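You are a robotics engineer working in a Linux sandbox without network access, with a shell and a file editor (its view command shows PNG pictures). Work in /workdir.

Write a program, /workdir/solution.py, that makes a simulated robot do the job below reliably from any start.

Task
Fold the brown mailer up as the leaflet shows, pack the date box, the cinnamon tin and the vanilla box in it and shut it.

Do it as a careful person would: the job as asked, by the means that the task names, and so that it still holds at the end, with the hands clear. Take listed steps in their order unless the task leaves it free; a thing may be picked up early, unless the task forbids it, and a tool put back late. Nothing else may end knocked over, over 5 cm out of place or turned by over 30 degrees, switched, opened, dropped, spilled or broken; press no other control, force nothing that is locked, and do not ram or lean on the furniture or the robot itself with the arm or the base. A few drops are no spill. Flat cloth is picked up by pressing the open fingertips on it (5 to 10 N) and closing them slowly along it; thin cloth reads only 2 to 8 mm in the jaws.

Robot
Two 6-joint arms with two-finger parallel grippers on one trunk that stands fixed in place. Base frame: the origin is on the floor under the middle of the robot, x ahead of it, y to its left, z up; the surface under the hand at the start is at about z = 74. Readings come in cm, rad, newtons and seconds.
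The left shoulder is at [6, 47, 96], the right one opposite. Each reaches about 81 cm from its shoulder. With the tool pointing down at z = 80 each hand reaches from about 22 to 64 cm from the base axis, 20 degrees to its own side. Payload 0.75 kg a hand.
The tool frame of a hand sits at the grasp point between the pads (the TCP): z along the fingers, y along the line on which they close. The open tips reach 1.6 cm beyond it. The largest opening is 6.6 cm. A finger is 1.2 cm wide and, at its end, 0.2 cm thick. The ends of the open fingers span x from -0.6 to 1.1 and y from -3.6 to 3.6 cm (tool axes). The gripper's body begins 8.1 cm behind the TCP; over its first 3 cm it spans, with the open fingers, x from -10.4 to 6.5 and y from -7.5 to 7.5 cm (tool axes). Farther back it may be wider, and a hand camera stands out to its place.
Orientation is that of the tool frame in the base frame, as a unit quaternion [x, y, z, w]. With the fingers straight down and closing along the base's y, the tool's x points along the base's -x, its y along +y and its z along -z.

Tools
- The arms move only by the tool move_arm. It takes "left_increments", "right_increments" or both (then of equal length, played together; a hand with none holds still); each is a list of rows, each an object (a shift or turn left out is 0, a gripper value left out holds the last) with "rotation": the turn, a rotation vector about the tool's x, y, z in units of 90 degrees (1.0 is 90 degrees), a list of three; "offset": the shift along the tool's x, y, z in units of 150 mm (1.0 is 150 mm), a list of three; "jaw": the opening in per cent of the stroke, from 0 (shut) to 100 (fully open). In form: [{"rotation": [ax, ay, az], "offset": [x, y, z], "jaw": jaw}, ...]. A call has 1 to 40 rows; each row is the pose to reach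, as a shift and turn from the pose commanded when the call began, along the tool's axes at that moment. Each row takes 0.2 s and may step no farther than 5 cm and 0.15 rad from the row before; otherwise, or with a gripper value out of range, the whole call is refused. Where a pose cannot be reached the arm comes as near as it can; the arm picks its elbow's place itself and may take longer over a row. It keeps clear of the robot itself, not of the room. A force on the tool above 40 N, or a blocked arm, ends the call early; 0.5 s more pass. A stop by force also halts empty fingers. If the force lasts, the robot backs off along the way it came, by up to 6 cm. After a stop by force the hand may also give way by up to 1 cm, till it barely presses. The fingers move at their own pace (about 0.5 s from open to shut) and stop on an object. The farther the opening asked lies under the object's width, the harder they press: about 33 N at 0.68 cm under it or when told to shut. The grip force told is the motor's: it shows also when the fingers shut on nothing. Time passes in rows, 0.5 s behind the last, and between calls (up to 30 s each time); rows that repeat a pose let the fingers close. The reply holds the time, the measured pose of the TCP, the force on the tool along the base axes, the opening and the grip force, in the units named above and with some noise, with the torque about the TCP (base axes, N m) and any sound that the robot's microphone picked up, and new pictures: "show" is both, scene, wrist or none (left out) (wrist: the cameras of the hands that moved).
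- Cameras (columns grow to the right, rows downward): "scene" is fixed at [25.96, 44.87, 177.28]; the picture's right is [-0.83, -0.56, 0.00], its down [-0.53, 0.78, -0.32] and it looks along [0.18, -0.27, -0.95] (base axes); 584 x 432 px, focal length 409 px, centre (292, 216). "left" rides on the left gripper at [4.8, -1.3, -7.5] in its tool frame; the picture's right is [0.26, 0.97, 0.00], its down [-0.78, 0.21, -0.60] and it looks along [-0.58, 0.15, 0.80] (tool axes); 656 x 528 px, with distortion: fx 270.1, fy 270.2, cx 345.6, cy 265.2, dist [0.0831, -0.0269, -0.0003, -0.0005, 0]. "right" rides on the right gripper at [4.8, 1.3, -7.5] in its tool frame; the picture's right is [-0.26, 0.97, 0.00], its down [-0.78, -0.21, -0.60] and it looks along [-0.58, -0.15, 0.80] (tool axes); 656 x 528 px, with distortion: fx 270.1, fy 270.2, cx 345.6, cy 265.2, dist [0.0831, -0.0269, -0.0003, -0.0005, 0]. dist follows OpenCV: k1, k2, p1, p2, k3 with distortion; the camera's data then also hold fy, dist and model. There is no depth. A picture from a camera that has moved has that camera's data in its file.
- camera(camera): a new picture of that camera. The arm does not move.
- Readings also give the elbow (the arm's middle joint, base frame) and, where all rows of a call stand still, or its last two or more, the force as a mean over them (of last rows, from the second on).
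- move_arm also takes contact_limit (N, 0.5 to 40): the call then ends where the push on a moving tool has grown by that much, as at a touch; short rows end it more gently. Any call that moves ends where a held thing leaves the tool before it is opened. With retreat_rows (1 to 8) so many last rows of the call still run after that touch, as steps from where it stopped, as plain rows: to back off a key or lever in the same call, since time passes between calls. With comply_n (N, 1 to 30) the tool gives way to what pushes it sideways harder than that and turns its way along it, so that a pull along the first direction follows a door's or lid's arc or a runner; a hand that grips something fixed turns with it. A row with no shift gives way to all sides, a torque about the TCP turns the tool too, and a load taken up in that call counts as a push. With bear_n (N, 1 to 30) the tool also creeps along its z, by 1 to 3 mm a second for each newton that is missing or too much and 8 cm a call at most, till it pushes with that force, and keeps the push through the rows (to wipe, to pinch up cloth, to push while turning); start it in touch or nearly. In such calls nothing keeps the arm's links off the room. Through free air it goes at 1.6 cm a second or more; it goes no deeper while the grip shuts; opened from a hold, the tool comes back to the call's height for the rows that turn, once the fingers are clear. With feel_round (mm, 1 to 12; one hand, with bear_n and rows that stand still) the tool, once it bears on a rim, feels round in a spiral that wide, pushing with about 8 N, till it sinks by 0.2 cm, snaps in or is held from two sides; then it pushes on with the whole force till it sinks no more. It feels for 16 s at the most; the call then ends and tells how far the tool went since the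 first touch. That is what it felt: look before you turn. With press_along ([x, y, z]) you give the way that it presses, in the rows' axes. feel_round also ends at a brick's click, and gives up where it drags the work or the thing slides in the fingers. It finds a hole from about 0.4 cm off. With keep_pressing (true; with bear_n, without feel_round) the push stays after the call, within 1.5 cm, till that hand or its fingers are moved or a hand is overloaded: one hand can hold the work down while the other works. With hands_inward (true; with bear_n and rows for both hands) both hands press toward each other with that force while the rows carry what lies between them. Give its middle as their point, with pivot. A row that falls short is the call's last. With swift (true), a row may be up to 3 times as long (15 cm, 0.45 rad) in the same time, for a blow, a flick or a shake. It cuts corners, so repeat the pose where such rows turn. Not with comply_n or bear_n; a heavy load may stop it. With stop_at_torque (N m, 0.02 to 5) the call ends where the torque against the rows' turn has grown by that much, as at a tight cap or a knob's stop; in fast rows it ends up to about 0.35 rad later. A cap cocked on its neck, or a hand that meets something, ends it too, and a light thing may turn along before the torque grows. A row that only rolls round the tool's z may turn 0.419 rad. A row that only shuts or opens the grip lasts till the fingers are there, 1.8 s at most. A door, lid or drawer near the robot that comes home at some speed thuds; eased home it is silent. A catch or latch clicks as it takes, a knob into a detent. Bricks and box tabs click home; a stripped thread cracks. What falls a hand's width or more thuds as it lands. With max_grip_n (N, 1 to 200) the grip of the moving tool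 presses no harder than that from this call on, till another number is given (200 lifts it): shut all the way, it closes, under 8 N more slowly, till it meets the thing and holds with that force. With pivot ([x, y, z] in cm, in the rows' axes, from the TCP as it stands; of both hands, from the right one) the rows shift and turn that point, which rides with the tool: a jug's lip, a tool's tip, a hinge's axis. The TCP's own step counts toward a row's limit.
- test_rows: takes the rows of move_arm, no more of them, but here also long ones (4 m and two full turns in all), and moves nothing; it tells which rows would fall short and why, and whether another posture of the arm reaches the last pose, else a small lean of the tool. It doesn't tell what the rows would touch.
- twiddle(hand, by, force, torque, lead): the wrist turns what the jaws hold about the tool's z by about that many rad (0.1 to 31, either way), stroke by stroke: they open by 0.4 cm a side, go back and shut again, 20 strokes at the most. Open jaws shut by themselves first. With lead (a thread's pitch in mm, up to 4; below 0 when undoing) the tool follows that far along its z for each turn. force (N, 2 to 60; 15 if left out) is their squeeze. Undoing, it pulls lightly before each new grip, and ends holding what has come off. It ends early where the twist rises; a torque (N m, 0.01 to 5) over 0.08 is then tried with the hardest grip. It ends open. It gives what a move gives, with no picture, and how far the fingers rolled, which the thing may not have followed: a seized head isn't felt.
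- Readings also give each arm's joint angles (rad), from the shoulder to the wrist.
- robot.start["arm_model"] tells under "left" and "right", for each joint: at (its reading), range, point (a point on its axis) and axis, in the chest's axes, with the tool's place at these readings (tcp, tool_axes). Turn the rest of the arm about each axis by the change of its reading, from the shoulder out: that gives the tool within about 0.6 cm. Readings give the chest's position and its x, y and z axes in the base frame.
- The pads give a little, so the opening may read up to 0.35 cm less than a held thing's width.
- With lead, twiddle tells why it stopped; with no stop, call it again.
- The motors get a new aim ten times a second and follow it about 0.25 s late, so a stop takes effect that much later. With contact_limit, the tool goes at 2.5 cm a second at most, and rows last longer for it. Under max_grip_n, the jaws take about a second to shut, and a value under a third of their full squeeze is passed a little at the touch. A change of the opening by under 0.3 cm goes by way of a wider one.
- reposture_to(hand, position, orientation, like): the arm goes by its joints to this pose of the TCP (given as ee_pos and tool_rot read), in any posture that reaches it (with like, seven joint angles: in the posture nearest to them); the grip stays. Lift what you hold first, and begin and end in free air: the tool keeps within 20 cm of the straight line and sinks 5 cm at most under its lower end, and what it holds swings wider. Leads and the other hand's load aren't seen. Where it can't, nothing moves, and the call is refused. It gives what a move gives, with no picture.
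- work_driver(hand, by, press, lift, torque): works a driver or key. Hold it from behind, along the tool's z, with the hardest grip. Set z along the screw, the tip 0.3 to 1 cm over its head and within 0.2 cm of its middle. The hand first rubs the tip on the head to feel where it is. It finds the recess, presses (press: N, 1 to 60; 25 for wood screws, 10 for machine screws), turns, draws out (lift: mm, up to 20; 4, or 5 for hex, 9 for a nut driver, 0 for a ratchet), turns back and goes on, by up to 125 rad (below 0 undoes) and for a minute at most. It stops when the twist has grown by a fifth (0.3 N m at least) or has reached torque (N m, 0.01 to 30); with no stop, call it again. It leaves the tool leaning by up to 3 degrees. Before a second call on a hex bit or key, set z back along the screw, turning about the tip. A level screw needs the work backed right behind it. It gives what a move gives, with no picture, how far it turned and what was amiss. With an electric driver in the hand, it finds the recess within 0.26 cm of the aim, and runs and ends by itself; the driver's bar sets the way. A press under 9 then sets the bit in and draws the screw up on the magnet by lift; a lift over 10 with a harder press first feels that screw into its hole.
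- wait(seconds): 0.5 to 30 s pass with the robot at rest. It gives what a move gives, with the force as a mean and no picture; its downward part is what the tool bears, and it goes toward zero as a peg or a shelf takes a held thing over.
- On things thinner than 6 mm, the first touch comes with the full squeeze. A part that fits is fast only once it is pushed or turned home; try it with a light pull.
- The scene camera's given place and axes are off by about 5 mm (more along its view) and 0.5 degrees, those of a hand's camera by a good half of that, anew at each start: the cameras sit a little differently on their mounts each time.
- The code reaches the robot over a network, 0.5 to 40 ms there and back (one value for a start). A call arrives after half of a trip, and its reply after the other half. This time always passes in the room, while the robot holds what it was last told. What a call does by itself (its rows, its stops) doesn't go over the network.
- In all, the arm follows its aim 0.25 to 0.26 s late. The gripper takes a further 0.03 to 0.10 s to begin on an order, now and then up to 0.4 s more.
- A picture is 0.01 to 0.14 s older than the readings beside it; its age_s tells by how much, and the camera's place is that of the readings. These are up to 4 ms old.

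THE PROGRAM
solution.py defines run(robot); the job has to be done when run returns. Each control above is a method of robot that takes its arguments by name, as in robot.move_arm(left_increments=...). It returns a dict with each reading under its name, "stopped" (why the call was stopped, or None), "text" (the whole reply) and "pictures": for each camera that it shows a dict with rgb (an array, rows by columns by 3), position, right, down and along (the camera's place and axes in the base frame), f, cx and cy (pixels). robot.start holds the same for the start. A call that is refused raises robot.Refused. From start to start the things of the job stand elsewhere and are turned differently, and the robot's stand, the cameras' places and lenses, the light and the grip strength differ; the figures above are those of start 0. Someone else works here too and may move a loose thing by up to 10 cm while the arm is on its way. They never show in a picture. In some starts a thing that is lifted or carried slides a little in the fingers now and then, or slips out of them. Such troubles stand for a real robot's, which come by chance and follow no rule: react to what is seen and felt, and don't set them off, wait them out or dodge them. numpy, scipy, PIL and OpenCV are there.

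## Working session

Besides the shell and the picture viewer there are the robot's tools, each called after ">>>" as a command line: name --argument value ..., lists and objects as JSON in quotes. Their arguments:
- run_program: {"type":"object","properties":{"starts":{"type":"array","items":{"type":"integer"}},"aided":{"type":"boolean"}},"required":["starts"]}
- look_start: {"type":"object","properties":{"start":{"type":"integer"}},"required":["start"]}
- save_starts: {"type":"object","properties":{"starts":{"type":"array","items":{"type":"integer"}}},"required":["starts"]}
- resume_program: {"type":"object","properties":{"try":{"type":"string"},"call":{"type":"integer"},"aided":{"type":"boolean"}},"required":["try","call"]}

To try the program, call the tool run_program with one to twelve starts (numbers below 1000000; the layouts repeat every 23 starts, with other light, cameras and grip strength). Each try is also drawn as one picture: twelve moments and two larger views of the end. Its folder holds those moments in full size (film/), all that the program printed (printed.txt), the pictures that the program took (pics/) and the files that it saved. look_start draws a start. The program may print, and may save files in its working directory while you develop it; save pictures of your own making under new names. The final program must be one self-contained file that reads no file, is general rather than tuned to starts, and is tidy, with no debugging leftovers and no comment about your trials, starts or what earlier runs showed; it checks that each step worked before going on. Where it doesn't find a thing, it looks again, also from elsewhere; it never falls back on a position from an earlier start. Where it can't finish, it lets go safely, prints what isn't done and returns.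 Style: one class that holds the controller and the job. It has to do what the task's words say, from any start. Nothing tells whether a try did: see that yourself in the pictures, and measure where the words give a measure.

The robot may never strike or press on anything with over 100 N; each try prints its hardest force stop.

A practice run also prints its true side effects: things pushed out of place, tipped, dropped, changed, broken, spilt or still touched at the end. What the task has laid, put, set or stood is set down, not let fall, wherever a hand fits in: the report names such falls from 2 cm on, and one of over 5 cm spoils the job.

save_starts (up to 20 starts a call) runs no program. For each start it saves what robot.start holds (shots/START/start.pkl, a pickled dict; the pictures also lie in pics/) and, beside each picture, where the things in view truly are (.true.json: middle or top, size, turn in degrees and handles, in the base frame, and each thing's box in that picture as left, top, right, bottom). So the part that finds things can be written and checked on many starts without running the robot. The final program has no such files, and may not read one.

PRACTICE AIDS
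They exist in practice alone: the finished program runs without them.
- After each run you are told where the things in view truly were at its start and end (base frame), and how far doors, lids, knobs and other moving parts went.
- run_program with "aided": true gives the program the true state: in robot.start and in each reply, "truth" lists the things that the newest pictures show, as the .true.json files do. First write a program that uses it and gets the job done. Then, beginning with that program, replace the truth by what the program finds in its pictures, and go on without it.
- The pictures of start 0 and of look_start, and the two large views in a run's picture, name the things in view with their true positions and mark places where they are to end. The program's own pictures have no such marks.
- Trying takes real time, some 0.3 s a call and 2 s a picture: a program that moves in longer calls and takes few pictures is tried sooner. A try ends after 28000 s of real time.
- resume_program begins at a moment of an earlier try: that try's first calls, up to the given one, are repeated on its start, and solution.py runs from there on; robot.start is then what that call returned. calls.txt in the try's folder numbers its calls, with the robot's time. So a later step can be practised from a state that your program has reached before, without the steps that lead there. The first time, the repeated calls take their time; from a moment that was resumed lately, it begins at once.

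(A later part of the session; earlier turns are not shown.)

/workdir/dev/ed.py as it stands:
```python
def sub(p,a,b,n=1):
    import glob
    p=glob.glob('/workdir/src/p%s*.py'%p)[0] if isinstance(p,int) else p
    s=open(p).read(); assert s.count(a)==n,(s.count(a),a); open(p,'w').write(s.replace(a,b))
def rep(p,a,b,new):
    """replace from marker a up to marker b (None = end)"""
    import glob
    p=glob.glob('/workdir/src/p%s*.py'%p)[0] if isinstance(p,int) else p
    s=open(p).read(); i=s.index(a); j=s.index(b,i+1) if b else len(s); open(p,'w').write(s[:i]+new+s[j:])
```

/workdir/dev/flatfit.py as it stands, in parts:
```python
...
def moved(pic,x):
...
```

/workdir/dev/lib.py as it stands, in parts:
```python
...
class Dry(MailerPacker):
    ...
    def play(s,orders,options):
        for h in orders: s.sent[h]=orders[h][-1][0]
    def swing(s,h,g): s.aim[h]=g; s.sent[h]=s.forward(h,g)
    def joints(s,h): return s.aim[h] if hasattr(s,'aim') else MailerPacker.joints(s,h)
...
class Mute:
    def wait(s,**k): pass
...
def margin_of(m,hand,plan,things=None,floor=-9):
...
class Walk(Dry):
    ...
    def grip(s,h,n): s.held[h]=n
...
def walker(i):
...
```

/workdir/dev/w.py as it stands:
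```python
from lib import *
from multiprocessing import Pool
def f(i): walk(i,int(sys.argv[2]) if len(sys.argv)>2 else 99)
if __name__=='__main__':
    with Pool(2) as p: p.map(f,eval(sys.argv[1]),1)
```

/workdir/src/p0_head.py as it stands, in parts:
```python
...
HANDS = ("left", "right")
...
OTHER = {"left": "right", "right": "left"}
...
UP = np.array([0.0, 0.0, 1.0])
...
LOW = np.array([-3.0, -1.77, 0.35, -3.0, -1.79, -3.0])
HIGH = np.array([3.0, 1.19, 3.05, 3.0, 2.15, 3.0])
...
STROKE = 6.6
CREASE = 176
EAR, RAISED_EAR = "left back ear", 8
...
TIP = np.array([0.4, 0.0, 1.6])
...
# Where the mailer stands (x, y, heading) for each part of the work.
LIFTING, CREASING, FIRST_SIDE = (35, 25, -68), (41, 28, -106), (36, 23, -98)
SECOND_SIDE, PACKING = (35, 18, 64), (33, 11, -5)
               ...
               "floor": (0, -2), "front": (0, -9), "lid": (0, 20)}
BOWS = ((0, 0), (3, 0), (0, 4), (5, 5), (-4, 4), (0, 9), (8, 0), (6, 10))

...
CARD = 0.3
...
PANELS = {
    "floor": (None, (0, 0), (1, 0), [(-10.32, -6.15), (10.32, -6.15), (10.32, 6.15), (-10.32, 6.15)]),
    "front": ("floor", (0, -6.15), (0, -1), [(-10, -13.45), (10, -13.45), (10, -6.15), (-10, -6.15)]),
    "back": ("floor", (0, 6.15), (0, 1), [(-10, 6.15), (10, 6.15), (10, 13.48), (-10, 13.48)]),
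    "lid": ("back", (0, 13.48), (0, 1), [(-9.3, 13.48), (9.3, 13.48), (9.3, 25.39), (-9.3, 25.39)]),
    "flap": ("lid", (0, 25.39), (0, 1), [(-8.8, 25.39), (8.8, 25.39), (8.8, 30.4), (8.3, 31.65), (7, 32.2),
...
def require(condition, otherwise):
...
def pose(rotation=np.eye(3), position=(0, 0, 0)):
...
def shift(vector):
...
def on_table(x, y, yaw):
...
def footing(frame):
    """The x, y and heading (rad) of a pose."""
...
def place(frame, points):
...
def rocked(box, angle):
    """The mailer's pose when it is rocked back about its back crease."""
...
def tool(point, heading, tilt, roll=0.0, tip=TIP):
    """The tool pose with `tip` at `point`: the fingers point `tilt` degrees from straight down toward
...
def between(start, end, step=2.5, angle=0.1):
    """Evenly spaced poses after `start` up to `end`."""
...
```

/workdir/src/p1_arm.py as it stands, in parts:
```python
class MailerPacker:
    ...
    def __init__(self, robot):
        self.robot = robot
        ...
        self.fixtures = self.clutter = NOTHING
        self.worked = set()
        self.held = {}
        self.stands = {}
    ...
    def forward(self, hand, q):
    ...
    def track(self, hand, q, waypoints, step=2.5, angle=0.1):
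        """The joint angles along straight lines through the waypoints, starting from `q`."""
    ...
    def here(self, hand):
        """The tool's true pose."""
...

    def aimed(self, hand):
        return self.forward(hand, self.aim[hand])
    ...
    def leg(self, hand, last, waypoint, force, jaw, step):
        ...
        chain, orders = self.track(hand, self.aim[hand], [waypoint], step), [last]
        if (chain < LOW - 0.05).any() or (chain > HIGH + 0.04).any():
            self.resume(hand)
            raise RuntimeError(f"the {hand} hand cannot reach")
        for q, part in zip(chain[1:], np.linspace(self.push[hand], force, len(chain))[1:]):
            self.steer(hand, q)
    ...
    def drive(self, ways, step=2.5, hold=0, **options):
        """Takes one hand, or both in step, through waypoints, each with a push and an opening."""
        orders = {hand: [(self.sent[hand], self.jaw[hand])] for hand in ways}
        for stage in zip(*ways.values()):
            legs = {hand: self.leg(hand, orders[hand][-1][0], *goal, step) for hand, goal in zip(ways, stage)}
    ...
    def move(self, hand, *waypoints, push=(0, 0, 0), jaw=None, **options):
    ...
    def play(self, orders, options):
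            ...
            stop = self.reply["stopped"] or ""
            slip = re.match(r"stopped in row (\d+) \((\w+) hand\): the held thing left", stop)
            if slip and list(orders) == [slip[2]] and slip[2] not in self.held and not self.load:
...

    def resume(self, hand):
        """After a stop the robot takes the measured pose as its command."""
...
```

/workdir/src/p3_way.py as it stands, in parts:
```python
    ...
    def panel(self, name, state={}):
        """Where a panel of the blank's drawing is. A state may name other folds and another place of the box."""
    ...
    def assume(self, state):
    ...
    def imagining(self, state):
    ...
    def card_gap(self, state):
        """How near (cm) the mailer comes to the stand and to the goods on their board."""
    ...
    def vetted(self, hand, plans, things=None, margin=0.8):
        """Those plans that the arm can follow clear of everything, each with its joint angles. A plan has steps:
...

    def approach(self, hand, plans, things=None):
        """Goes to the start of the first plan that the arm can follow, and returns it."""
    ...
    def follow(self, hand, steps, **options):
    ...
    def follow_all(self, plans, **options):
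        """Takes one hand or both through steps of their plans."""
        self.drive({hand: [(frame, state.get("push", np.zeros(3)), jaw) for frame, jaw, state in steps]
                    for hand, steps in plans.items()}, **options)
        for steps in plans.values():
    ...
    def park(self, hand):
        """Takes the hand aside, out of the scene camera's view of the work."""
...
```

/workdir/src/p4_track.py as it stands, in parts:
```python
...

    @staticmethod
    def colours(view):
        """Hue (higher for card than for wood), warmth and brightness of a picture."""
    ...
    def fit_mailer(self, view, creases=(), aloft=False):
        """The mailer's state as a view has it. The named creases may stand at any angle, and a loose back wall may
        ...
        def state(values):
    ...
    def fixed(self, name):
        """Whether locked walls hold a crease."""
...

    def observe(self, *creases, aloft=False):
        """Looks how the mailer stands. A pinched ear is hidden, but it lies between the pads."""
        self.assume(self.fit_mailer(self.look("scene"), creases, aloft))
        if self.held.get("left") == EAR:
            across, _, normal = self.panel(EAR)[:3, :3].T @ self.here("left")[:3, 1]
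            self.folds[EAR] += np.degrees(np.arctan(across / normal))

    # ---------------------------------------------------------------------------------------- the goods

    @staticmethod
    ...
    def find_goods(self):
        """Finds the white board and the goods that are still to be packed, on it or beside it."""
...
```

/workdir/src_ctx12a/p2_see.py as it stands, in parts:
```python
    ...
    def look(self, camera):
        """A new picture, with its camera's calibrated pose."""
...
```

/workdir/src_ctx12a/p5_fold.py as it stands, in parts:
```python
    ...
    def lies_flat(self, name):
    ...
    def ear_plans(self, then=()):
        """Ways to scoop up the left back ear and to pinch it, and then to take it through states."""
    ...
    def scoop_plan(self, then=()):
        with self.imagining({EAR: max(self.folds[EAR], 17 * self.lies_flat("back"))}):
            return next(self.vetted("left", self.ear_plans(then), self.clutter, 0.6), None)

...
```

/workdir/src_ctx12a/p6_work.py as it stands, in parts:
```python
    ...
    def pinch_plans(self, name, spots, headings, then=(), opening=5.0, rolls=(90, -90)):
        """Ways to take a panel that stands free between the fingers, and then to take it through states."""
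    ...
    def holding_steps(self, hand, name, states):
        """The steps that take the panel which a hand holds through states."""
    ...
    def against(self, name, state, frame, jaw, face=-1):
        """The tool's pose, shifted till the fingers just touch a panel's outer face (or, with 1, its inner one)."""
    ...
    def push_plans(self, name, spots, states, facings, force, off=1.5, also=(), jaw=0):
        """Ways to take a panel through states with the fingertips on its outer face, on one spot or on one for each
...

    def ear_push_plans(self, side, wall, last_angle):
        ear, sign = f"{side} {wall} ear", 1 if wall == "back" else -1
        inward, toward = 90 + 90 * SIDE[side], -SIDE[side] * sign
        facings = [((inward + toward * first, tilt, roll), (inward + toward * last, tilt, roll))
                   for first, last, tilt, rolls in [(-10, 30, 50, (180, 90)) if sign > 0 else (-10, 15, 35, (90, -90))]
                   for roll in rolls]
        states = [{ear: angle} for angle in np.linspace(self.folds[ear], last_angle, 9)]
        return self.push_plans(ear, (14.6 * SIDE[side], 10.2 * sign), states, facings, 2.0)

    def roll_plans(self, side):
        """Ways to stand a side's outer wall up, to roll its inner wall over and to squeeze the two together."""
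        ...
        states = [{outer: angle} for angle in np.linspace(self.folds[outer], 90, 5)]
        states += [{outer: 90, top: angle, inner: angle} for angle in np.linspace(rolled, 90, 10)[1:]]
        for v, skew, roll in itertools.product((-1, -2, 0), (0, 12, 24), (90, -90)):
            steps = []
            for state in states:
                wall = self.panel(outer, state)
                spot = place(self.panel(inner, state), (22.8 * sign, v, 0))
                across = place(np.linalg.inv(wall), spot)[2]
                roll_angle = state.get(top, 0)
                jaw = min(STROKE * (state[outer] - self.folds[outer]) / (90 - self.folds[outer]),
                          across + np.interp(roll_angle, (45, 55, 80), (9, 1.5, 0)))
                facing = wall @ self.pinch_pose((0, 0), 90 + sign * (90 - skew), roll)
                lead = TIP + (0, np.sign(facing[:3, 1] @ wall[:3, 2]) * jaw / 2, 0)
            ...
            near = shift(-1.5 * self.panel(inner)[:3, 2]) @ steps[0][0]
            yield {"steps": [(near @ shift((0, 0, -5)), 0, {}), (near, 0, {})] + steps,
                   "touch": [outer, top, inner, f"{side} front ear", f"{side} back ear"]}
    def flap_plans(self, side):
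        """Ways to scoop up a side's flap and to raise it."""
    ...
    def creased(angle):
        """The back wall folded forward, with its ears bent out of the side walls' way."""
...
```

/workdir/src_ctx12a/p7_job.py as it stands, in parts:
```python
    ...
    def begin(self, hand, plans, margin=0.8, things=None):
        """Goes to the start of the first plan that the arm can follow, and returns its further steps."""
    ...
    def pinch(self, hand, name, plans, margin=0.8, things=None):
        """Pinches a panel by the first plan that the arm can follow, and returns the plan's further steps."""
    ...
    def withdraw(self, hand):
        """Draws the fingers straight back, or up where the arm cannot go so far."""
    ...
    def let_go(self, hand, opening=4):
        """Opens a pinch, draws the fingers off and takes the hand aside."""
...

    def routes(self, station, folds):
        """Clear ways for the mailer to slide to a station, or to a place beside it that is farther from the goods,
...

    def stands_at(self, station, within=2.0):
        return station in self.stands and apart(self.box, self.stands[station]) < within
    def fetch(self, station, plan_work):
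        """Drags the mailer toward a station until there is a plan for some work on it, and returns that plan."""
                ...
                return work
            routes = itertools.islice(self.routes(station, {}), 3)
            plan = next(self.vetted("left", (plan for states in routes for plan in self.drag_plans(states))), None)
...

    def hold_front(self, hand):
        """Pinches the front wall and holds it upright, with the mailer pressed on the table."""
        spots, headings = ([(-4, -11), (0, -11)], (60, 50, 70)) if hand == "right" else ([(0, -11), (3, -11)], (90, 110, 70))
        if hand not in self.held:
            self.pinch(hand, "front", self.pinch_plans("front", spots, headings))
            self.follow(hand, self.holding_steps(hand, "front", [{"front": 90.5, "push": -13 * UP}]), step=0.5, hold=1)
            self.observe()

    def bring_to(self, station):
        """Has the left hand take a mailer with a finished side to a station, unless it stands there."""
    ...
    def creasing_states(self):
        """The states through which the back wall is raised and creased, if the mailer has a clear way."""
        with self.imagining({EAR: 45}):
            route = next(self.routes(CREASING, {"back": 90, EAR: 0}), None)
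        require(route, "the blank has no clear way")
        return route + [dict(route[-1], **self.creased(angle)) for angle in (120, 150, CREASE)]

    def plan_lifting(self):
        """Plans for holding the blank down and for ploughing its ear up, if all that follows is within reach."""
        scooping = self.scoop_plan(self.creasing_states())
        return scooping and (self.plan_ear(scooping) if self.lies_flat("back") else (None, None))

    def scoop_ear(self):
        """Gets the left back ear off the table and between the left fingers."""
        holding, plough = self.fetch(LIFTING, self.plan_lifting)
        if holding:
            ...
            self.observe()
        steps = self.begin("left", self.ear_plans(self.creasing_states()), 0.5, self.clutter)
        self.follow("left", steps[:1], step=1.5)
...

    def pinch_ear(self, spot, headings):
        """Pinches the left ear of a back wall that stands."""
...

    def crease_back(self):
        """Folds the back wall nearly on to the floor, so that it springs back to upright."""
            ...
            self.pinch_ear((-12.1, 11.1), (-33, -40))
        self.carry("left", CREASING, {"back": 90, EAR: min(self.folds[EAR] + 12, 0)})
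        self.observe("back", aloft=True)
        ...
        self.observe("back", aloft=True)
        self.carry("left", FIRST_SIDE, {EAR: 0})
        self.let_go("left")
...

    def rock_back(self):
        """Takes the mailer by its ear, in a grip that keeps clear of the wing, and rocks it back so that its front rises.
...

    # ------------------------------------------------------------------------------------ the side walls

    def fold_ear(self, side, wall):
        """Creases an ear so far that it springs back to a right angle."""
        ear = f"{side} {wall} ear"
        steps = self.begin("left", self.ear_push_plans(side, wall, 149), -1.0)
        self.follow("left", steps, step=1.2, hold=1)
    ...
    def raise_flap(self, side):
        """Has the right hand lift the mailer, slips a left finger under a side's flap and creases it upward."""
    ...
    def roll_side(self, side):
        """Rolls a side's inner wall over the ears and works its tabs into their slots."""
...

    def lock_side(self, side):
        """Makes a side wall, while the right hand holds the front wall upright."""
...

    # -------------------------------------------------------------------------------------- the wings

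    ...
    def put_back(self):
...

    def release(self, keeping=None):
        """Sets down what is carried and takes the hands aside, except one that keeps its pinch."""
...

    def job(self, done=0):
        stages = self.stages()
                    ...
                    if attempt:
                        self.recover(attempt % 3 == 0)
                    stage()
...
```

```bash
cd /workdir/dev; cat > t3.py <<'EOF'
from lib import *
m=walker(0)
for p in [(41.4,31.9,-104),(41,31,-112),(40,31,-116)]:
    m.assume({'box':on_table(p[0],p[1],np.radians(p[2])),'back':90}); print(p,'gap %.1f'%m.card_gap({}))
    ear, last = "right back ear", m.creased(CREASE)
    for tilt in (50,55,60,66,72):
        o=''
        for heading in (150,165,180,195,210):
            for roll in (180,0):
                facing = m.box @ tool((0, 0, 0), heading, tilt, roll)
                frame = pose(facing[:3, :3], place(m.panel(ear, last), (13.3, 10.4, CARD))) @ shift(-TIP)
                frame = m.against(ear, last, frame, 0, 1)
                steps = [(frame, 0, m.creased(angle)) for angle in np.linspace(90, CREASE, 12)]
                pl={"steps": [(frame @ shift((0, 0, -6)), 0, {})] + steps, "touch": [ear, "right outer"]}
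                o+=' %5.1f/%5.2f'%margin_of(m,'right',pl,m.clutter)
            o+=' |'
        print(tilt,o)
EOF
OMP_NUM_THREADS=1 python3 t3.py
```

```text
(41.4, 31.9, -104) gap 4.2
50   -9.0/-0.05  -9.0/-0.07 |  -9.0/-0.04  -9.0/-0.02 |  -9.0/-0.04  -9.0/-0.06 |  -9.0/-0.28  -9.0/-0.27 |  -9.0/-0.28  -9.0/-0.27 |
55   -9.0/-0.03  -9.0/-0.04 |  -9.0/-0.79  -9.0/-0.09 |  -9.0/-0.01  -9.0/-0.02 |  -9.0/-0.17  -9.0/-0.20 |  -9.0/-0.30  -9.0/-0.29 |
60   -9.0/-0.02  -9.0/-0.03 |  -9.0/-0.58  -9.0/-0.46 |  -9.0/-0.01  -9.0/-0.01 |  -9.0/-0.14  -9.0/-0.15 |  -9.0/-0.33  -9.0/-0.31 |
66   -9.0/-0.03  -9.0/-0.03 |  -9.0/-0.03  -9.0/ 0.02 |  -9.0/-0.02  -9.0/-0.01 |  -9.0/-0.15  -9.0/-0.14 |  -9.0/-0.36  -9.0/-0.35 |
72   -9.0/-0.06  -9.0/-0.05 |  -9.0/-0.06  -9.0/-0.01 |  -9.0/-0.05  -9.0/-0.04 |  -9.0/-0.17  -9.0/-0.16 |  -9.0/-0.39  -9.0/-0.38 |
(41, 31, -112) gap 5.0
50   -9.0/-0.03  -9.0/-0.04 |  -0.6/ 0.05  -0.4/ 0.05 |  -0.5/ 0.07  -0.7/ 0.06 |  -9.0/ 0.02  -9.0/ 0.01 |  -9.0/-0.14  -9.0/-0.16 |
55   -9.0/-0.02  -9.0/-0.02 |  -0.5/ 0.07   0.3/ 0.06 |  -9.0/-0.62  -9.0/-0.52 |  -9.0/ 0.03  -9.0/ 0.02 |  -9.0/-0.12  -9.0/-0.13 |
60   -9.0/-0.02  -9.0/-0.02 |  -1.3/ 0.07   0.9/ 0.07 |  -1.3/ 0.08   0.9/ 0.05 |  -9.0/ 0.03   0.5/ 0.03 |  -9.0/-0.12  -9.0/-0.12 |
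66   -9.0/-0.04  -9.0/-0.03 |  -2.8/ 0.05   0.3/ 0.06 |  -2.8/ 0.06   0.4/ 0.07 |  -9.0/ 0.01  -9.0/ 0.02 |  -9.0/-0.13  -9.0/-0.13 |
72   -9.0/-0.07  -9.0/-0.05 |  -9.0/ 0.02  -0.5/ 0.03 |  -4.2/ 0.03  -0.3/ 0.04 |  -9.0/-0.02  -9.0/-0.01 |  -9.0/-0.16  -9.0/-0.15 |
(40, 31, -116) gap 5.5
50   -9.0/-0.05  -9.0/-0.06 |  -0.6/ 0.06  -0.4/ 0.05 |  -9.0/-0.02  -0.7/ 0.09 |  -0.8/ 0.07  -1.0/ 0.07 |  -9.0/-0.02  -9.0/-0.03 |
55   -9.0/-0.04  -9.0/-0.05 |  -0.5/ 0.07   0.3/ 0.07 |  -9.0/-0.57  -9.0/-0.09 |  -0.2/ 0.08  -0.3/ 0.08 |  -9.0/-0.01  -9.0/-0.01 |
60   -9.0/-0.04  -9.0/-0.04 |  -1.3/ 0.07   0.9/ 0.07 |  -9.0/-0.02   0.9/ 0.11 |  -1.3/ 0.08   0.5/ 0.08 |  -9.0/-0.02  -9.0/-0.01 |
66   -9.0/-0.06  -9.0/-0.05 |  -2.8/ 0.05   0.2/ 0.06 |  -9.0/-0.07   0.4/ 0.09 |  -2.8/ 0.06   0.3/ 0.07 |  -9.0/-0.04  -9.0/-0.03 |
72   -9.0/-0.09  -9.0/-0.08 |  -9.0/ 0.02  -9.0/ 0.03 |  -9.0/-0.08  -0.3/ 0.06 |  -9.0/ 0.03  -0.5/ 0.04 |  -9.0/-0.07  -9.0/-0.06 |
```

```bash
cd /workdir/dev; cat sl.py; python3 sl.py 061_start3 150 192 right 2>&1 | cut -c1-200 || true; python3 sl.py 061_start0 210 250 right | cut -c1-200; grep -n "STOPPED" ../runs/061_start3/log.txt
```

```text
# sl.py RUN from to [hand] [ck]
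from lib import *
run=sys.argv[1]; a,b=int(sys.argv[2]),int(sys.argv[3]); hand=sys.argv[4] if len(sys.argv)>4 and sys.argv[4]!='-' else None
vs=sorted(glob.glob(run+'/v*.pkl')); v=pickle.load(open([x for x in vs if int(x[-7:-4])>=a][0] if len(sys.argv)<6 else run+'/v%03d.pkl'%int(sys.argv[5]),'rb'))
m=load(sorted(glob.glob(run+'/ck_*.pkl'))[-1]); B=np.linalg.inv(on_table(*footing(v['box'])))
np.set_printoptions(precision=1)
for n,h,sent,q,w,way,push,aim,wd in pickle.load(open(run+'/log.pkl','rb')):
    if a<=n<=b and hand in (None,h):
        T=B@m.forward(h,q+m.zero[h]); A=B@m.forward(h,aim+m.zero[h])
        print(n,h[0],'tip',place(T,TIP),'err',place(T,TIP)-place(A,TIP),'F',(B[:3,:3]@w[:3]).round(),'push',(B[:3,:3]@push).round(),'w',wd,'rot',np.degrees(Rotation.from_matrix(T[:3,:3]@A[:3,:3].T).as_rotvec()).round())
Traceback (most recent call last):
  File "/workdir/dev/sl.py", line 4, in <module>
    vs=sorted(glob.glob(run+'/v*.pkl')); v=pickle.load(open([x for x in vs if int(x[-7:-4])>=a][0] if len(sys.argv)<6 else run+'/v%03d.pkl'%int(sys.argv[5]),'rb'))
                                                            ~~~~~~~~~~~~~~~~~~~~~~~~~~~~~~~~~~~^^^
IndexError: list index out of range
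17:   [158] STOPPED stopped in row 6 (left hand): the force on the tool passed its limit at 48 N (the readings are from after the stop); the commanded pose is now the measured oneTraceback (most recent call last):
  File "/workdir/dev/sl.py", line 4, in <module>
    vs=sorted(glob.glob(run+'/v*.pkl')); v=pickle.load(open([x for x in vs if int(x[-7:-4])>=a][0] if len(sys.argv)<6 else run+'/v%03d.pkl'%int(sys.argv[5]),'rb'))
                                                            ~~~~~~~~~~~~~~~~~~~~~~~~~~~~~~~~~~~^^^
IndexError: list index out of range
```

```bash
cd /workdir/dev; python3 sl.py ../runs/061_start3 150 208 right | cut -c1-200; echo; python3 sl.py ../runs/061_start0 210 250 right | cut -c1-200
```

```text
151 r tip [ 8.  -5.9  5.4] err [-0.2  0.1  0.5] F [ 2. -2.  4.] push [0. 0. 0.] w 0.23 rot [1. 1. 0.]
153 r tip [ 7.9 -5.9  5.3] err [-0.3  0.1  0.4] F [ 4. -1. 16.] push [  0.   0. -12.] w 0.21 rot [1. 1. 1.]
188 r tip [ 7.5 -5.3 11.4] err [-0.7  0.7  3. ] F [-0.  1.  0.] push [0. 0. 0.] w 0.25 rot [ 2.  3. -0.]
194 r tip [ 7.9 -5.8  5.6] err [-0.3  0.3  0.7] F [-0. -0.  2.] push [  0.   0. -15.] w 0.25 rot [1. 1. 0.]
206 r tip [ 7.5 -5.  11.6] err [-0.7  1.1  3.2] F [-1.  2.  1.] push [0. 0. 0.] w 0.2 rot [ 1.  4. -1.]

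211 r tip [ 7.8 -6.2  5.4] err [-0.4 -0.1  0.5] F [ 5. -3.  2.] push [0. 0. 0.] w 0.18 rot [1. 1. 1.]
213 r tip [ 7.7 -6.   5.4] err [-0.5  0.1  0.5] F [ 8. -2. 16.] push [  0.   0. -12.] w 0.18 rot [1. 1. 0.]
236 r tip [ 8.1 -5.9  8.3] err [-0.1  0.2 -0.1] F [-6.  1. -0.] push [0. 0. 0.] w 0.23 rot [ 0. -0. -0.]
242 r tip [ 8.2 -5.7  5.4] err [-0.   0.3  0.5] F [14. -3. 22.] push [  0.   0. -15.] w 0.23 rot [0. 0. 0.]
```

```bash
cd /workdir/runs; grep -h "STOPPED\|out of reach" 0[456]*/log.txt 0[0-9]*/printed.txt 2>/dev/null | sed 's/\[[0-9]*\]//; s/row [0-9]*/row N/; s/at [0-9]* N/at X N/' | cut -c1-260 | sort | uniq -c | sort -rn | head -12; grep -n "held thing left" 05[7-9]*/log.txt 06*/log.txt | cut -c1-90 | head -20
```

```text
     16     STOPPED stopped in row N (left hand): the force on the tool passed its limit at X N (the readings are from after the stop); the commanded pose is now the measured one
      5     STOPPED stopped in row N (left hand): the held thing left the tool; the commanded pose is now the measured one
      2 !!  t=648 the left wall locked: the mailer is out of reach (lock_side>raise_front>fetch)
      2 !!  t=611 the left wall locked: the mailer is out of reach (lock_side>raise_front>fetch)
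      2 !!  t=585 the left wall locked: the mailer is out of reach (lock_side>raise_front>rock_back>crease_back>scoop_ear>fetch)
      2 !!  t=507 the left wall locked: the mailer is out of reach (lock_side>raise_front>fetch)
      2 !!  t=496 the left wall locked: the mailer is out of reach (lock_side>raise_front>rock_back>crease_back>scoop_ear>fetch)
      2 !!  t=393 the left wall locked: the mailer is out of reach (lock_side>raise_front>rock_back>crease_back>scoop_ear>fetch)
      2 !!  t=302 the left wall locked: the mailer is out of reach (lock_side>raise_front>rock_back>crease_back>scoop_ear>fetch)
      2     left hand out of reach, approached as far as the arm can: row N (row 1: the arm would meet the robot's body; short by 0.9 cm and 0.0 rad)
      1     left hand out of reach, approached as far as the arm can: row N (row 5: the arm would meet the robot's body; short by 0.4 cm and 0.0 rad)
      1     left hand out of reach, approached as far as the arm can: row N (row 4: the arm would meet the robot's body; short by 1.6 cm and 0.087 rad)
059_start16/log.txt:28:   [259] STOPPED stopped in row 5 (left hand): the held thing left 
059_start16/log.txt:29:!! [259] t=500 the right wall locked: stopped in row 5 (left hand):
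059_start9/log.txt:15:   [164] STOPPED stopped in row 5 (left hand): the held thing left t
059_start9/log.txt:16:!! [164] t=304 the left wall locked: stopped in row 5 (left hand): t
061_start7/log.txt:47:   [308] STOPPED stopped in row 3 (left hand): the held thing left t
061_start7/log.txt:53:   [331] STOPPED stopped in row 4 (left hand): the held thing left t
```

```bash
cd /workdir/dev; sed -n 40,56p ../runs/061_start7/log.txt | cut -c1-200; python3 sl.py ../runs/061_start7 290 335 right | cut -c1-200
```

```text
   [245] rock_back (39.6 24.8 -90) moved [0.2 0.1 0.5] [-3. -1.  1.] back=67  ERR [-0.1  0.   0. ] [-1.  0.  0.] Rbackear -2 not -15
   [258] raise_front (37.6 24.9 -90) moved [0.  0.2 0. ] [0. 0. 0.] back=67 Lbackear=3 Rbackear=-12  ERR [-0.1 -0.1 -0.1] [0. 0. 0.] Router 0 not 9
   [261] raise_front (35.8 26.2 -98) moved [-0.2 -0.2  0. ] [0. 0. 0.] back=71  ERR [-0.1 -0.1 -0.1] [0. 0. 0.] Router 0 not 9
   [270] fold_ear (36.0 26.4 -98) moved [-0.2  0.2  0. ] [0. 0. 0.] Lbackear=93  ERR [-0.2  0.  -0.1] [0. 0. 0.] Router 0 not 9
   [282] fold_ear (36.0 26.2 -99) moved [0.1 0.  0. ] [0. 0. 0.] Lfrontear=99  ERR [-0.1 -0.1 -0.1] [0. 0. 0.] Router 0 not 9
   [284] raise_flap (35.5 26.2 -98) moved [ 0.1 -0.6 -0.2] [2. 1. 1.]   ERR [-0.2  0.1 -0.5] [4. 0. 0.] front 77 not 83 Router 0 not 9
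   [295] raise_flap (35.8 26.0 -99) moved [ 0.2 -0.2  0. ] [ 0.  0. -1.] Louter=44  ERR [-0.2  0.  -0.1] [0. 0. 0.] Router 1 not 9
   [308] STOPPED stopped in row 3 (left hand): the held thing left the tool; the commanded pose is now the measured one
   [312] rolled: clicks 0 l tip [-9.8 -0.3  4. ] err [0.2 0.7 0.4] F [ 2.3  2.9 -2.1] w 0.81
   [317] roll_side (36.0 26.6 -98) moved [-0.6  0.1  0. ] [0. 0. 1.] back=82 Louter=54 Ltop=58 Linner=43  ERR [-0.4  0.  -0.3] [ 0. -1.  0.] Lfrontear 90 not 99 Linner 73 not 43 Router 1 not 9
!! [317] t=566 the left wall locked: the left wall is not locked (lock_side>roll_side)
== ck f317 call 317 t=566
   [321] recover (36.0 26.6 -98) moved [0. 0. 0.] [0. 0. 0.] front=92 back=82 flap=0 Lfrontear=94 Lbackear=95 Louter=53 Ltop=66 Linner=35 Lwing=2 Rfrontear=1 Rbackear=-10 Router=6 Rtop=-3 Rinner=-0 Rw
   [331] STOPPED stopped in row 4 (left hand): the held thing left the tool; the commanded pose is now the measured one
   [338] rolled: clicks 0 l tip [-10.   -0.8   3.9] err [0.1 0.2 0.3] F [ 1.1  2.3 -1.2] w 0.0
   [344] roll_side (35.7 26.4 -98) moved [ 0.2 -0.2  0. ] [0. 0. 0.] Louter=33 Ltop=90 Linner=99  ERR [-0.3 -0.1 -0.2] [1. 0. 0.] Lfrontear 45 not 94 Lbackear 81 not 95 Router 0 not 9
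!! [344] t=610 the left wall locked: the left wall is not locked (lock_side>roll_side)
```

```bash
cd /workdir/dev; cat > e.py <<'EOF'
from ed import *
# ---- stations
sub(0,'LIFTING, CREASING, FIRST_SIDE = (35, 25, -68), (41, 28, -106), (36, 23, -98)','LIFTING, CREASING, FIRST_SIDE = (35, 25, -68), (41, 26.5, -109), (36, 23, -96)')
sub(0,'BOWS = (','''ASIDE = sorted(itertools.product((0, 2, -2, 4), (0, 1, -1.5, 2, 3, -3, 4, -4.5, 5, 6, 7.5), (0, -6, 6)),
               key=lambda aside: np.linalg.norm(aside * np.array([1.5, 1, 0.4])))
BOWS = (''')
# ---- motion: reach is checked before anything changes, stops concern both hands
sub(1,'''        if (chain < LOW - 0.05).any() or (chain > HIGH + 0.04).any():
            self.resume(hand)
            raise RuntimeError(f"the {hand} hand cannot reach")
''','')
sub(1,'''        orders = {hand: [(self.sent[hand], self.jaw[hand])] for hand in ways}
''','''        for hand, way in ways.items():
            chain = self.track(hand, self.aim[hand], [goal[0] for goal in way], step)
            require((chain > LOW - 0.05).all() and (chain < HIGH + 0.04).all(), f"the {hand} hand cannot reach")
        orders = {hand: [(self.sent[hand], self.jaw[hand])] for hand in ways}
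''')
rep(1,'''            slip = re.match(''','''    @staticmethod
    def rows(''','''            slip = re.match(r"stopped in row (\\d+) \\((\\w+) hand\\): the held thing left", stop)
            if slip and list(orders) == [slip[2]] and slip[2] not in self.held and not self.load:
                pusher, holder, rest = slip[2], OTHER[slip[2]], orders[slip[2]][int(slip[1]) - 1:]
                wanted, self.sent = self.sent[holder], {hand: self.reading(hand) for hand in HANDS}
                self.play({holder: [(frame, self.jaw[holder]) for frame in between(self.sent[holder], wanted)]}, {})
                orders = {pusher: [(frame, rest[0][1]) for frame in between(self.sent[pusher], rest[0][0])] + rest[1:]}
            elif stop or "out of reach" in self.reply["text"]:
                self.resume(HANDS if stop else orders)
                require(not stop, stop)
                return
            else:
                self.sent.update({hand: part[count - 1][0] for hand, part in orders.items()})
                orders = {hand: part[count:] for hand, part in orders.items()}

''')
rep(1,'    def resume(self, hand):','    def swing(','''    def resume(self, hands):
        """After a stop the robot takes the poses that it reads as its commands."""
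        for hand in hands:
            self.aim[hand], self.sent[hand], self.push[hand] = self.joints(hand), self.reading(hand), np.zeros(3)

''')
sub(1,'                self.resume(hand)\n                raise RuntimeError(f"the {hand} arm was stopped','                self.resume(HANDS)\n                raise RuntimeError(f"the {hand} arm was stopped')
sub(1,'''    def aimed(self, hand):''','''    def reading(self, hand):
        """The tool's pose as the robot has it."""
        return self.forward(hand, self.joints(hand) - self.zero[hand])

    def aimed(self, hand):''')
sub(1,'        self.worked = set()\n','        self.worked = {EAR}\n')
sub(3,'''        """Takes one hand or both through steps of their plans."""
''','''        """Takes one hand or both through steps of their plans."""
        self.worked.update(name for steps in plans.values() for _, _, state in steps for name in state)
''')
sub(3,'''    def approach(self, hand, plans, things=None):''','''    def feasible(self, hand, plans, margin):
        """The first plan that the arm could follow with the other arm out of the way, or None."""
        return next(self.vetted(hand, plans, self.clutter, margin), None)

    def approach(self, hand, plans, things=None):''')
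# ---- held panels lie between the pads
rep(4,'    def observe(self,','    # ---------------------------------------------------------------------------------------- the goods','''    def observe(self, *creases, aloft=False):
        """Looks how the mailer stands. A pinched panel is mostly hidden, but it lies between the pads."""
        self.assume(self.fit_mailer(self.look("scene"), creases, aloft))
        for hand, name in self.held.items():
            if not self.fixed(name):
                *closing, normal = self.panel(name)[:3, :3].T @ self.here(hand)[:3, 1]
                self.folds[name] -= np.degrees(np.arctan(np.dot(closing, PANELS[name][2]) / normal))

''')
sub(5,'return next(self.vetted("left", self.ear_plans(then), self.clutter, 0.6), None)','return self.feasible("left", self.ear_plans(then), 0.6)')
# ---- re-roll, uprighting
sub(6,'''        states += [{outer: 90, top: angle, inner: angle} for angle in np.linspace(rolled, 90, 10)[1:]]
''','''        states += [{outer: 90, top: angle, inner: angle} for angle in (*np.linspace(rolled, 70, 8)[1:], 80, 90)]
''')
sub(6,'''            for state in states:
                wall = self.panel(outer, state)''','''            for k, state in enumerate(states):
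                wall = self.panel(outer, state)''')
sub(6,'''                roll_angle = state.get(top, 0)
                jaw = min(STROKE * (state[outer] - self.folds[outer]) / (90 - self.folds[outer]),
                          across + np.interp(roll_angle, (45, 55, 80), (9, 1.5, 0)))
''','''                roll_angle = state.get(top, rolled)
                jaw = min(STROKE * min(k / 4 + (rolled > 15), 1), across + np.interp(roll_angle, (45, 55, 80), (9, 1.5, 0)))
''')
sub(6,'''            yield {"steps": [(near @ shift((0, 0, -5)), 0, {}), (near, 0, {})] + steps,''','''            yield {"steps": [(frame, steps[0][1], {}) for frame in (near @ shift((0, 0, -5)), near)] + steps,''')
sub(6,'''    def roll_plans(self, side):''','''    def righting_plans(self):
        """Ways to push the back wall upright by the root of the left wing."""
        states = [{"back": angle} for angle in np.linspace(self.folds["back"], 98, 5)]
        facings = [[facing] for facing in itertools.product((-40, -55), (50, 35, 65), (180, 90, 0))]
        return self.push_plans("left wing", (-10.8, 18.5), states, facings, 1.0, also=["lid"])

    def roll_plans(self, side):''')
sub(6,'''        facings = [((inward + toward * first, tilt, roll), (inward + toward * last, tilt, roll))
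                   for first, last, tilt, rolls in [(-10, 30, 50, (180, 90)) if sign > 0 else (-10, 15, 35, (90, -90))]
                   for roll in rolls]
''','''        last, tilts, rolls = (30, (50, 40), (180, 90)) if sign > 0 else (15, (35,), (90, -90))
        facings = [((inward - toward * 10, tilt, roll), (inward + toward * last, tilt, roll))
                   for tilt in tilts for roll in rolls]
''')
sub(6,'def ear_push_plans(self, side, wall, last_angle):\n','def ear_push_plans(self, side, wall):\n        """Ways to push an ear in, well past a right angle."""\n')
sub(6,'np.linspace(self.folds[ear], last_angle, 9)','np.linspace(self.folds[ear], 149, 9)')
sub(7,'self.ear_push_plans(side, wall, 149)','self.ear_push_plans(side, wall)')
# ---- routes
rep(7,'    def routes(self, station, folds):','    def stands_at(','''    def sites(self, station, folds, usable):
        """Places at a station or beside it, the nearest first, where the mailer has room and is usable."""
        for aside in ASIDE:
            x, y, heading = np.add(station, aside)
            box = on_table(x, y, np.radians(heading))
            with self.imagining(dict(folds, box=box)):
                fit = self.card_gap({}) > 1.5 and usable()
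            if fit:
                yield box

    def routes(self, station, folds={}, usable=lambda: True):
        """Clear ways for the mailer to slide to a station while creases go to these angles."""
        start, least = footing(self.box), min(self.card_gap({}) - 0.2, 1.0)
        for site in itertools.islice(self.sites(station, folds, usable), 12):
            way = footing(site) - start
            way[2] = (way[2] + np.pi) % (2 * np.pi) - np.pi
            for spin, bow in itertools.product((way[2], way[2] - np.sign(way[2]) * 2 * np.pi), BOWS):
                parts = np.linspace(0, 1, int(max(np.linalg.norm(way[:2]) / 3, abs(spin) / 0.15, 7 * bool(folds))) + 2)[1:]
                states = [{"box": on_table(*start + part * np.r_[way[:2], spin] + abs(np.sin(np.pi * part)) ** 0.6 * np.r_[bow, 0]),
                           **{name: np.interp(part, (0, 1), (self.folds[name], angle)) for name, angle in folds.items()}}
                          for part in parts]
                if abs(spin) < 4 and all(self.card_gap(state) > least for state in states):
                    yield states

    def carry(self, hand, station, **terms):
        """Slides the mailer to a station by the panel that a hand holds."""
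        name = self.held[hand]
        plans = ({"steps": self.holding_steps(hand, name, states), "from": self.aim[hand], "avoid": [],
                  "touch": [name, "floor", "lid", "flap"]} for states in self.routes(station, **terms))
        plan = next(self.vetted(hand, plans, margin=0.3), None)
        require(plan, "the mailer has no clear way")
        self.follow(hand, plan["steps"], step=1.5, hold=1)
        self.grip(hand, name)
        self.stands[station] = self.box

''')
sub(7,'routes = itertools.islice(self.routes(station, {}), 3)','routes = itertools.islice(self.routes(station, usable=plan_work), 3)')
rep(7,'    def hold_front(self, hand):','    def bring_to(','''    def hold_front(self, hand):
        """Pinches the front wall and holds it upright, with the mailer pressed on the table."""
        spots, headings = ([(-4, -11), (0, -11)], (60, 50, 70)) if hand == "right" else ([(0, -11), (3, -11)], (90, 110, 70))
        if hand not in self.held:
            self.pinch(hand, "front", self.pinch_plans("front", spots, headings))
        self.follow(hand, self.holding_steps(hand, "front", [{"front": 90.5, "push": -13 * UP}]), step=0.5, hold=1)
        self.observe()

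''')
sub(7,'''            route = next(self.routes(CREASING, {"back": 90, EAR: 0}), None)
        require(route, "the blank has no clear way")
        return route + [dict(route[-1], **self.creased(angle)) for angle in (120, 150, CREASE)]
''','''            route = next(self.routes(CREASING, {"back": 90, EAR: 0}), None)
        return route and route + [dict(route[-1], **self.creased(angle)) for angle in (120, 150, CREASE)]
''')
sub(7,'''        scooping = self.scoop_plan(self.creasing_states())
''','''        states = self.creasing_states()
        scooping = states and self.scoop_plan(states)
''')
sub(7,'holding, plough = self.fetch(LIFTING, self.plan_lifting)','holding, plough = self.fetch(LIFTING if self.lies_flat("back") else FIRST_SIDE, self.plan_lifting)')
sub(7,'self.ear_plans(self.creasing_states()), 0.5','self.ear_plans(self.creasing_states() or ()), 0.5')
rep(7,'    def pinch_ear(self, spot, headings):','    def crease_back(','''    def pinch_ear(self, spot, headings, usable=lambda: True):
        """Pinches the left ear of a back wall that stands, at a place where the mailer is usable."""
        def plan():
            return usable() and next(self.vetted("left", self.pinch_plans(EAR, [spot], headings, rolls=[-90]), margin=0.3), None)

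        self.pinch("left", EAR, [self.fetch(FIRST_SIDE, plan)], 0.3)

''')
sub(7,'self.carry("left", CREASING, {"back": 90, EAR: min(self.folds[EAR] + 12, 0)})','self.carry("left", CREASING, folds={"back": 90, EAR: min(self.folds[EAR] + 12, 0)})')
sub(7,'self.carry("left", FIRST_SIDE, {EAR: 0})','self.carry("left", FIRST_SIDE, folds={EAR: -3})')
rep(7,'    def rock_back(self):','    # ------------------------------------------------------------------------------------ the side walls','''    def can_rock(self):
        """Whether the right hand could get at the front wall if the mailer were rocked back where it stands."""
        with self.imagining({"box": rocked(self.box, 44), "back": 72, "right back ear": -15}):
            fit = self.card_gap({}) > 0.5 and self.feasible("right", self.front_plans(), 0.6)
        return fit and self.card_gap({}) > 0.5

    def rock_back(self):
        """Takes the mailer by its ear, in a grip that keeps clear of the wing, and rocks it back so that its front
        rises. The ear is turned in first, or it would catch behind the side flap."""
        if self.folds["back"] < 60:
            self.crease_back()
        self.pinch_ear((-12.2, 10.3), (-25, -20, -30), self.can_rock)
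        self.follow("left", self.holding_steps("left", EAR, [{EAR: 16}]), step=0.5, hold=1)
        self.observe(aloft=True)
        flat = on_table(*footing(self.box))
        states = [{"box": rocked(flat, angle), EAR: np.interp(angle, (0, 55), (16, 33))} for angle in range(11, 67, 11)]
        self.follow("left", self.holding_steps("left", EAR, states), step=1.5, hold=1)
        self.assume({"box": rocked(self.box, -19), "back": self.folds["back"] - 19, "right back ear": -15})
        self.observe("back", aloft=True)
        require(self.box[2, 1] < -0.45, "the mailer's front does not rise")

    def settling(self, front):
        """The states through which a mailer that is rocked back comes to lie flat, with its front wall at an angle."""
        flat = on_table(*place(self.box, (0, 6.15, 0))[:2], footing(self.box)[2]) @ shift((0, -6.15, 0))
        boxes = between(self.box, flat, 99, max(np.arccos(min(self.box[2, 2], 1)), 0.01) / 5.99) + [flat] * 5
        return [{"front": angle, "box": box} for angle, box in zip(np.linspace(self.folds["front"], front, 7)[1:], boxes)]

    def front_plans(self):
        """Ways to pinch the front wall by its right end, and to stand it up on a mailer that lies flat."""
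        return self.pinch_plans("front", [(8.2, -10.9)], (135, 125, 145), self.settling(91), STROKE)

    def raise_front(self):
        """Has the right hand stand the front wall up and hold it."""
        if self.folds["front"] < 30 or abs(self.folds[EAR]) < 30 and not self.feasible("right", self.front_plans(), 0.4):
            self.rock_back()
        else:
            self.fetch(FIRST_SIDE, lambda: self.feasible("right", self.front_plans(), 0.4))
        steps = self.pinch("right", "front", self.front_plans(), 0.4, self.clutter)
        if "left" in self.held:
            self.let_go("left")
            self.folds[EAR] = 5
        self.follow("right", steps, step=1.5, hold=1)
        self.observe("back", EAR, "right back ear")

''')
rep(7,'    def lock_side(self, side):','    # -------------------------------------------------------------------------------------- the wings','''    def right_back(self):
        """Pushes the back wall upright, so that its ear lies level and the inner wall can come down over it."""
        self.follow("left", self.begin("left", self.righting_plans(), 0), step=0.8, hold=1)
        self.robot.wait(seconds=5)
        self.follow("left", [(self.aimed("left"), 0, {"back": 88})])
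        self.withdraw("left")
        self.park("left")
        self.observe("back")
        require(self.folds["back"] > 80, "the back wall is not upright")

    def can_lock(self, side):
        """Whether the left hand can get at all that is left to do on a side, where the mailer stands."""
        with self.imagining({}):
            for wall in ("back", "front"):
                ear = f"{side} {wall} ear"
                if self.folds[ear] < 75 and not self.feasible("left", self.ear_push_plans(side, wall), -0.7):
                    return False
                self.assume({ear: 90})
            if self.folds[f"{side} outer"] < 25:
                with self.imagining({"box": rocked(self.box, 11), "front": 82}):
                    if not self.feasible("left", self.flap_plans(side), 0.3):
                        return False
                self.assume({f"{side} outer": 42})
            return self.feasible("left", self.roll_plans(side), -0.5)

    def lock_side(self, side):
        """Makes a side wall, while the right hand holds the front wall upright."""
        if "right" not in self.held:
            self.raise_front() if side == "left" else self.bring_to(SECOND_SIDE)
        self.hold_front("right")
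        if not self.can_lock(side):
            self.carry("right", FIRST_SIDE if side == "left" else SECOND_SIDE, usable=lambda: self.can_lock(side))
            self.hold_front("right")
        for wall in ("back", "front"):
            if self.folds[f"{side} {wall} ear"] < 75:
                self.fold_ear(side, wall)
        if self.folds[f"{side} outer"] < 25:
            self.raise_flap(side)
        if side == "left" and self.folds["back"] < 87:
            self.right_back()
        self.roll_side(side)

''')
rep(7,'    def release(self, keeping=None):','    def job(self','''    def release(self, keep_front=False):
        """Sets down what is carried and takes the hands aside; the right one may keep its hold on the front wall."""
        self.held = {hand: name for hand, name in self.held.items() if 0.08 < self.reply[f"{hand}_width"] < 1.5}
        if self.load:
            self.put_back()
        for hand in sorted(HANDS, key=lambda hand: hand in self.held):
            if list(self.held) == [hand] and self.box[2, 2] < 0.995:
                states = self.settling(91 if self.held[hand] == "front" else self.folds["front"])
                with contextlib.suppress(RuntimeError):
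                    self.follow(hand, self.holding_steps(hand, self.held[hand], states), step=1.5, hold=1)
            if not (keep_front and hand == "right" and self.held.get(hand) == "front"):
                self.held.pop(hand, None)
                width = self.reply[f"{hand}_width"]
                with contextlib.suppress(RuntimeError):
                    self.move(hand, jaw=np.clip(width + 1.5, 3, STROKE) if width > 0.08 else 0, hold=1)
                    self.withdraw(hand)
                self.park(hand)

    def recover(self):
        """Gets ready for another attempt, and looks how things stand. Flat creases are hard to measure, so they count
        as unchanged unless they have clearly moved."""
        self.release(keep_front=True)
        if len(self.clutter):
            flat = {name: angle for name, angle in self.folds.items() if abs(angle) < 12}
            self.observe(*(name for name in PANELS if name in self.worked and not self.fixed(name)))
            self.assume({name: angle for name, angle in flat.items() if abs(self.folds[name]) < 20})
            self.find_goods()

''')
sub(7,'self.recover(attempt % 3 == 0)','self.recover()')
EOF
python3 e.py && time OMP_NUM_THREADS=1 python3 w.py "range(23)"
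```

```text
 0 (35 30 -91) | (36 28 -102) 1s | (34 27 -102) 3s FAIL the right wall locked: RuntimeError('the mailer has no clear way') at lock_side:1665>carry:1388>require:90
 1 (35 20 -80) | (36 23 -96) 1s | (36 23 -96) 3s FAIL the right wall locked: RuntimeError('the mailer has no clear way') at lock_side:1665>carry:1388>require:90
 2 (40 23 -66) | (36 23 -96) 1s | (36 23 -96) 3s FAIL the right wall locked: RuntimeError('the mailer has no clear way') at lock_side:1665>carry:1388>require:90
 3 (28 23 -86) | (36 23 -96) 1s | (36 23 -96) 3s FAIL the right wall locked: RuntimeError('the mailer has no clear way') at lock_side:1665>carry:1388>require:90
 5 (36 29 -66) | (36 23 -102) 2s | (36 23 -102) 4s FAIL the right wall locked: RuntimeError('the mailer has no clear way') at lock_side:1665>carry:1388>require:90
 4 (31 14 -74) | (36 23 -96) 3s | (36 23 -90) 5s FAIL the right wall locked: RuntimeError('the mailer has no clear way') at lock_side:1665>carry:1388>require:90
 6 (40 24 -69) | (36 23 -96) 2s | (36 23 -96) 3s FAIL the right wall locked: RuntimeError('the mailer has no clear way') at lock_side:1665>carry:1388>require:90
 7 (27 32 -93) | (38 28 -96) 1s | (38 28 -96) 2s FAIL the right wall locked: RuntimeError('the mailer has no clear way') at lock_side:1665>carry:1388>require:90
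 8 (32 18 -90) | (36 23 -96) 1s | (36 23 -96) 3s FAIL the right wall locked: RuntimeError('the mailer has no clear way') at lock_side:1665>carry:1388>require:90
 9 (38 32 -92) | (36 27 -96) 2s | (36 27 -96) 2s FAIL the right wall locked: RuntimeError('the mailer has no clear way') at lock_side:1665>carry:1388>require:90
11 (32 25 -60) | (36 24 -96) 1s | (36 24 -96) 5s FAIL the right wall locked: RuntimeError('the mailer has no clear way') at lock_side:1665>carry:1388>require:90
10 (44 27 -57) | (36 23 -96) 5s | (36 23 -96) 2s FAIL the right wall locked: RuntimeError('the mailer has no clear way') at lock_side:1665>carry:1388>require:90
12 (34 25 -87) | (36 23 -96) 1s | (36 23 -96) 2s FAIL the right wall locked: RuntimeError('the mailer has no clear way') at lock_side:1665>carry:1388>require:90
13 (38 11 -59) | (36 23 -96) 2s | (36 23 -96) 3s FAIL the right wall locked: RuntimeError('the mailer has no clear way') at lock_side:1665>carry:1388>require:90
14 (34 20 -79) | (36 23 -96) 1s | (36 23 -96) 3s FAIL the right wall locked: RuntimeError('the mailer has no clear way') at lock_side:1665>carry:1388>require:90
16 (34 32 -114) | (36 25 -102) 2s | (36 25 -102) 2s FAIL the right wall locked: RuntimeError('the mailer has no clear way') at lock_side:1665>carry:1388>require:90
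15 (44 28 -32) | (36 23 -96) 6s | (36 23 -96) 3s FAIL the right wall locked: RuntimeError('the mailer has no clear way') at lock_side:1665>carry:1388>require:90
17 (38 22 -66) | (36 23 -96) 1s | (36 23 -96) 2s FAIL the right wall locked: RuntimeError('the mailer has no clear way') at lock_side:1665>carry:1388>require:90
18 (34 29 -57) | (36 23 -96) 2s | (36 23 -96) 3s FAIL the right wall locked: RuntimeError('the mailer has no clear way') at lock_side:1665>carry:1388>require:90
19 (38 29 -90) | (36 26 -96) 2s | (36 26 -96) 2s FAIL the right wall locked: RuntimeError('the mailer has no clear way') at lock_side:1665>carry:1388>require:90
20 (41 30 -54) | (36 23 -96) 3s | (36 23 -96) 2s FAIL the right wall locked: RuntimeError('the mailer has no clear way') at lock_side:1665>carry:1388>require:90
21 (50 31 6) | (36 27 -96) 2s | (36 27 -96) 3s FAIL the right wall locked: RuntimeError('the mailer has no clear way') at lock_side:1665>carry:1388>require:90
22 (33 22 -86) | (36 23 -96) 1s | (36 23 -96) 3s FAIL the right wall locked: RuntimeError('the mailer has no clear way') at lock_side:1665>carry:1388>require:90
real	2m39.992s
user	5m11.360s
sys	0m0.459s
```

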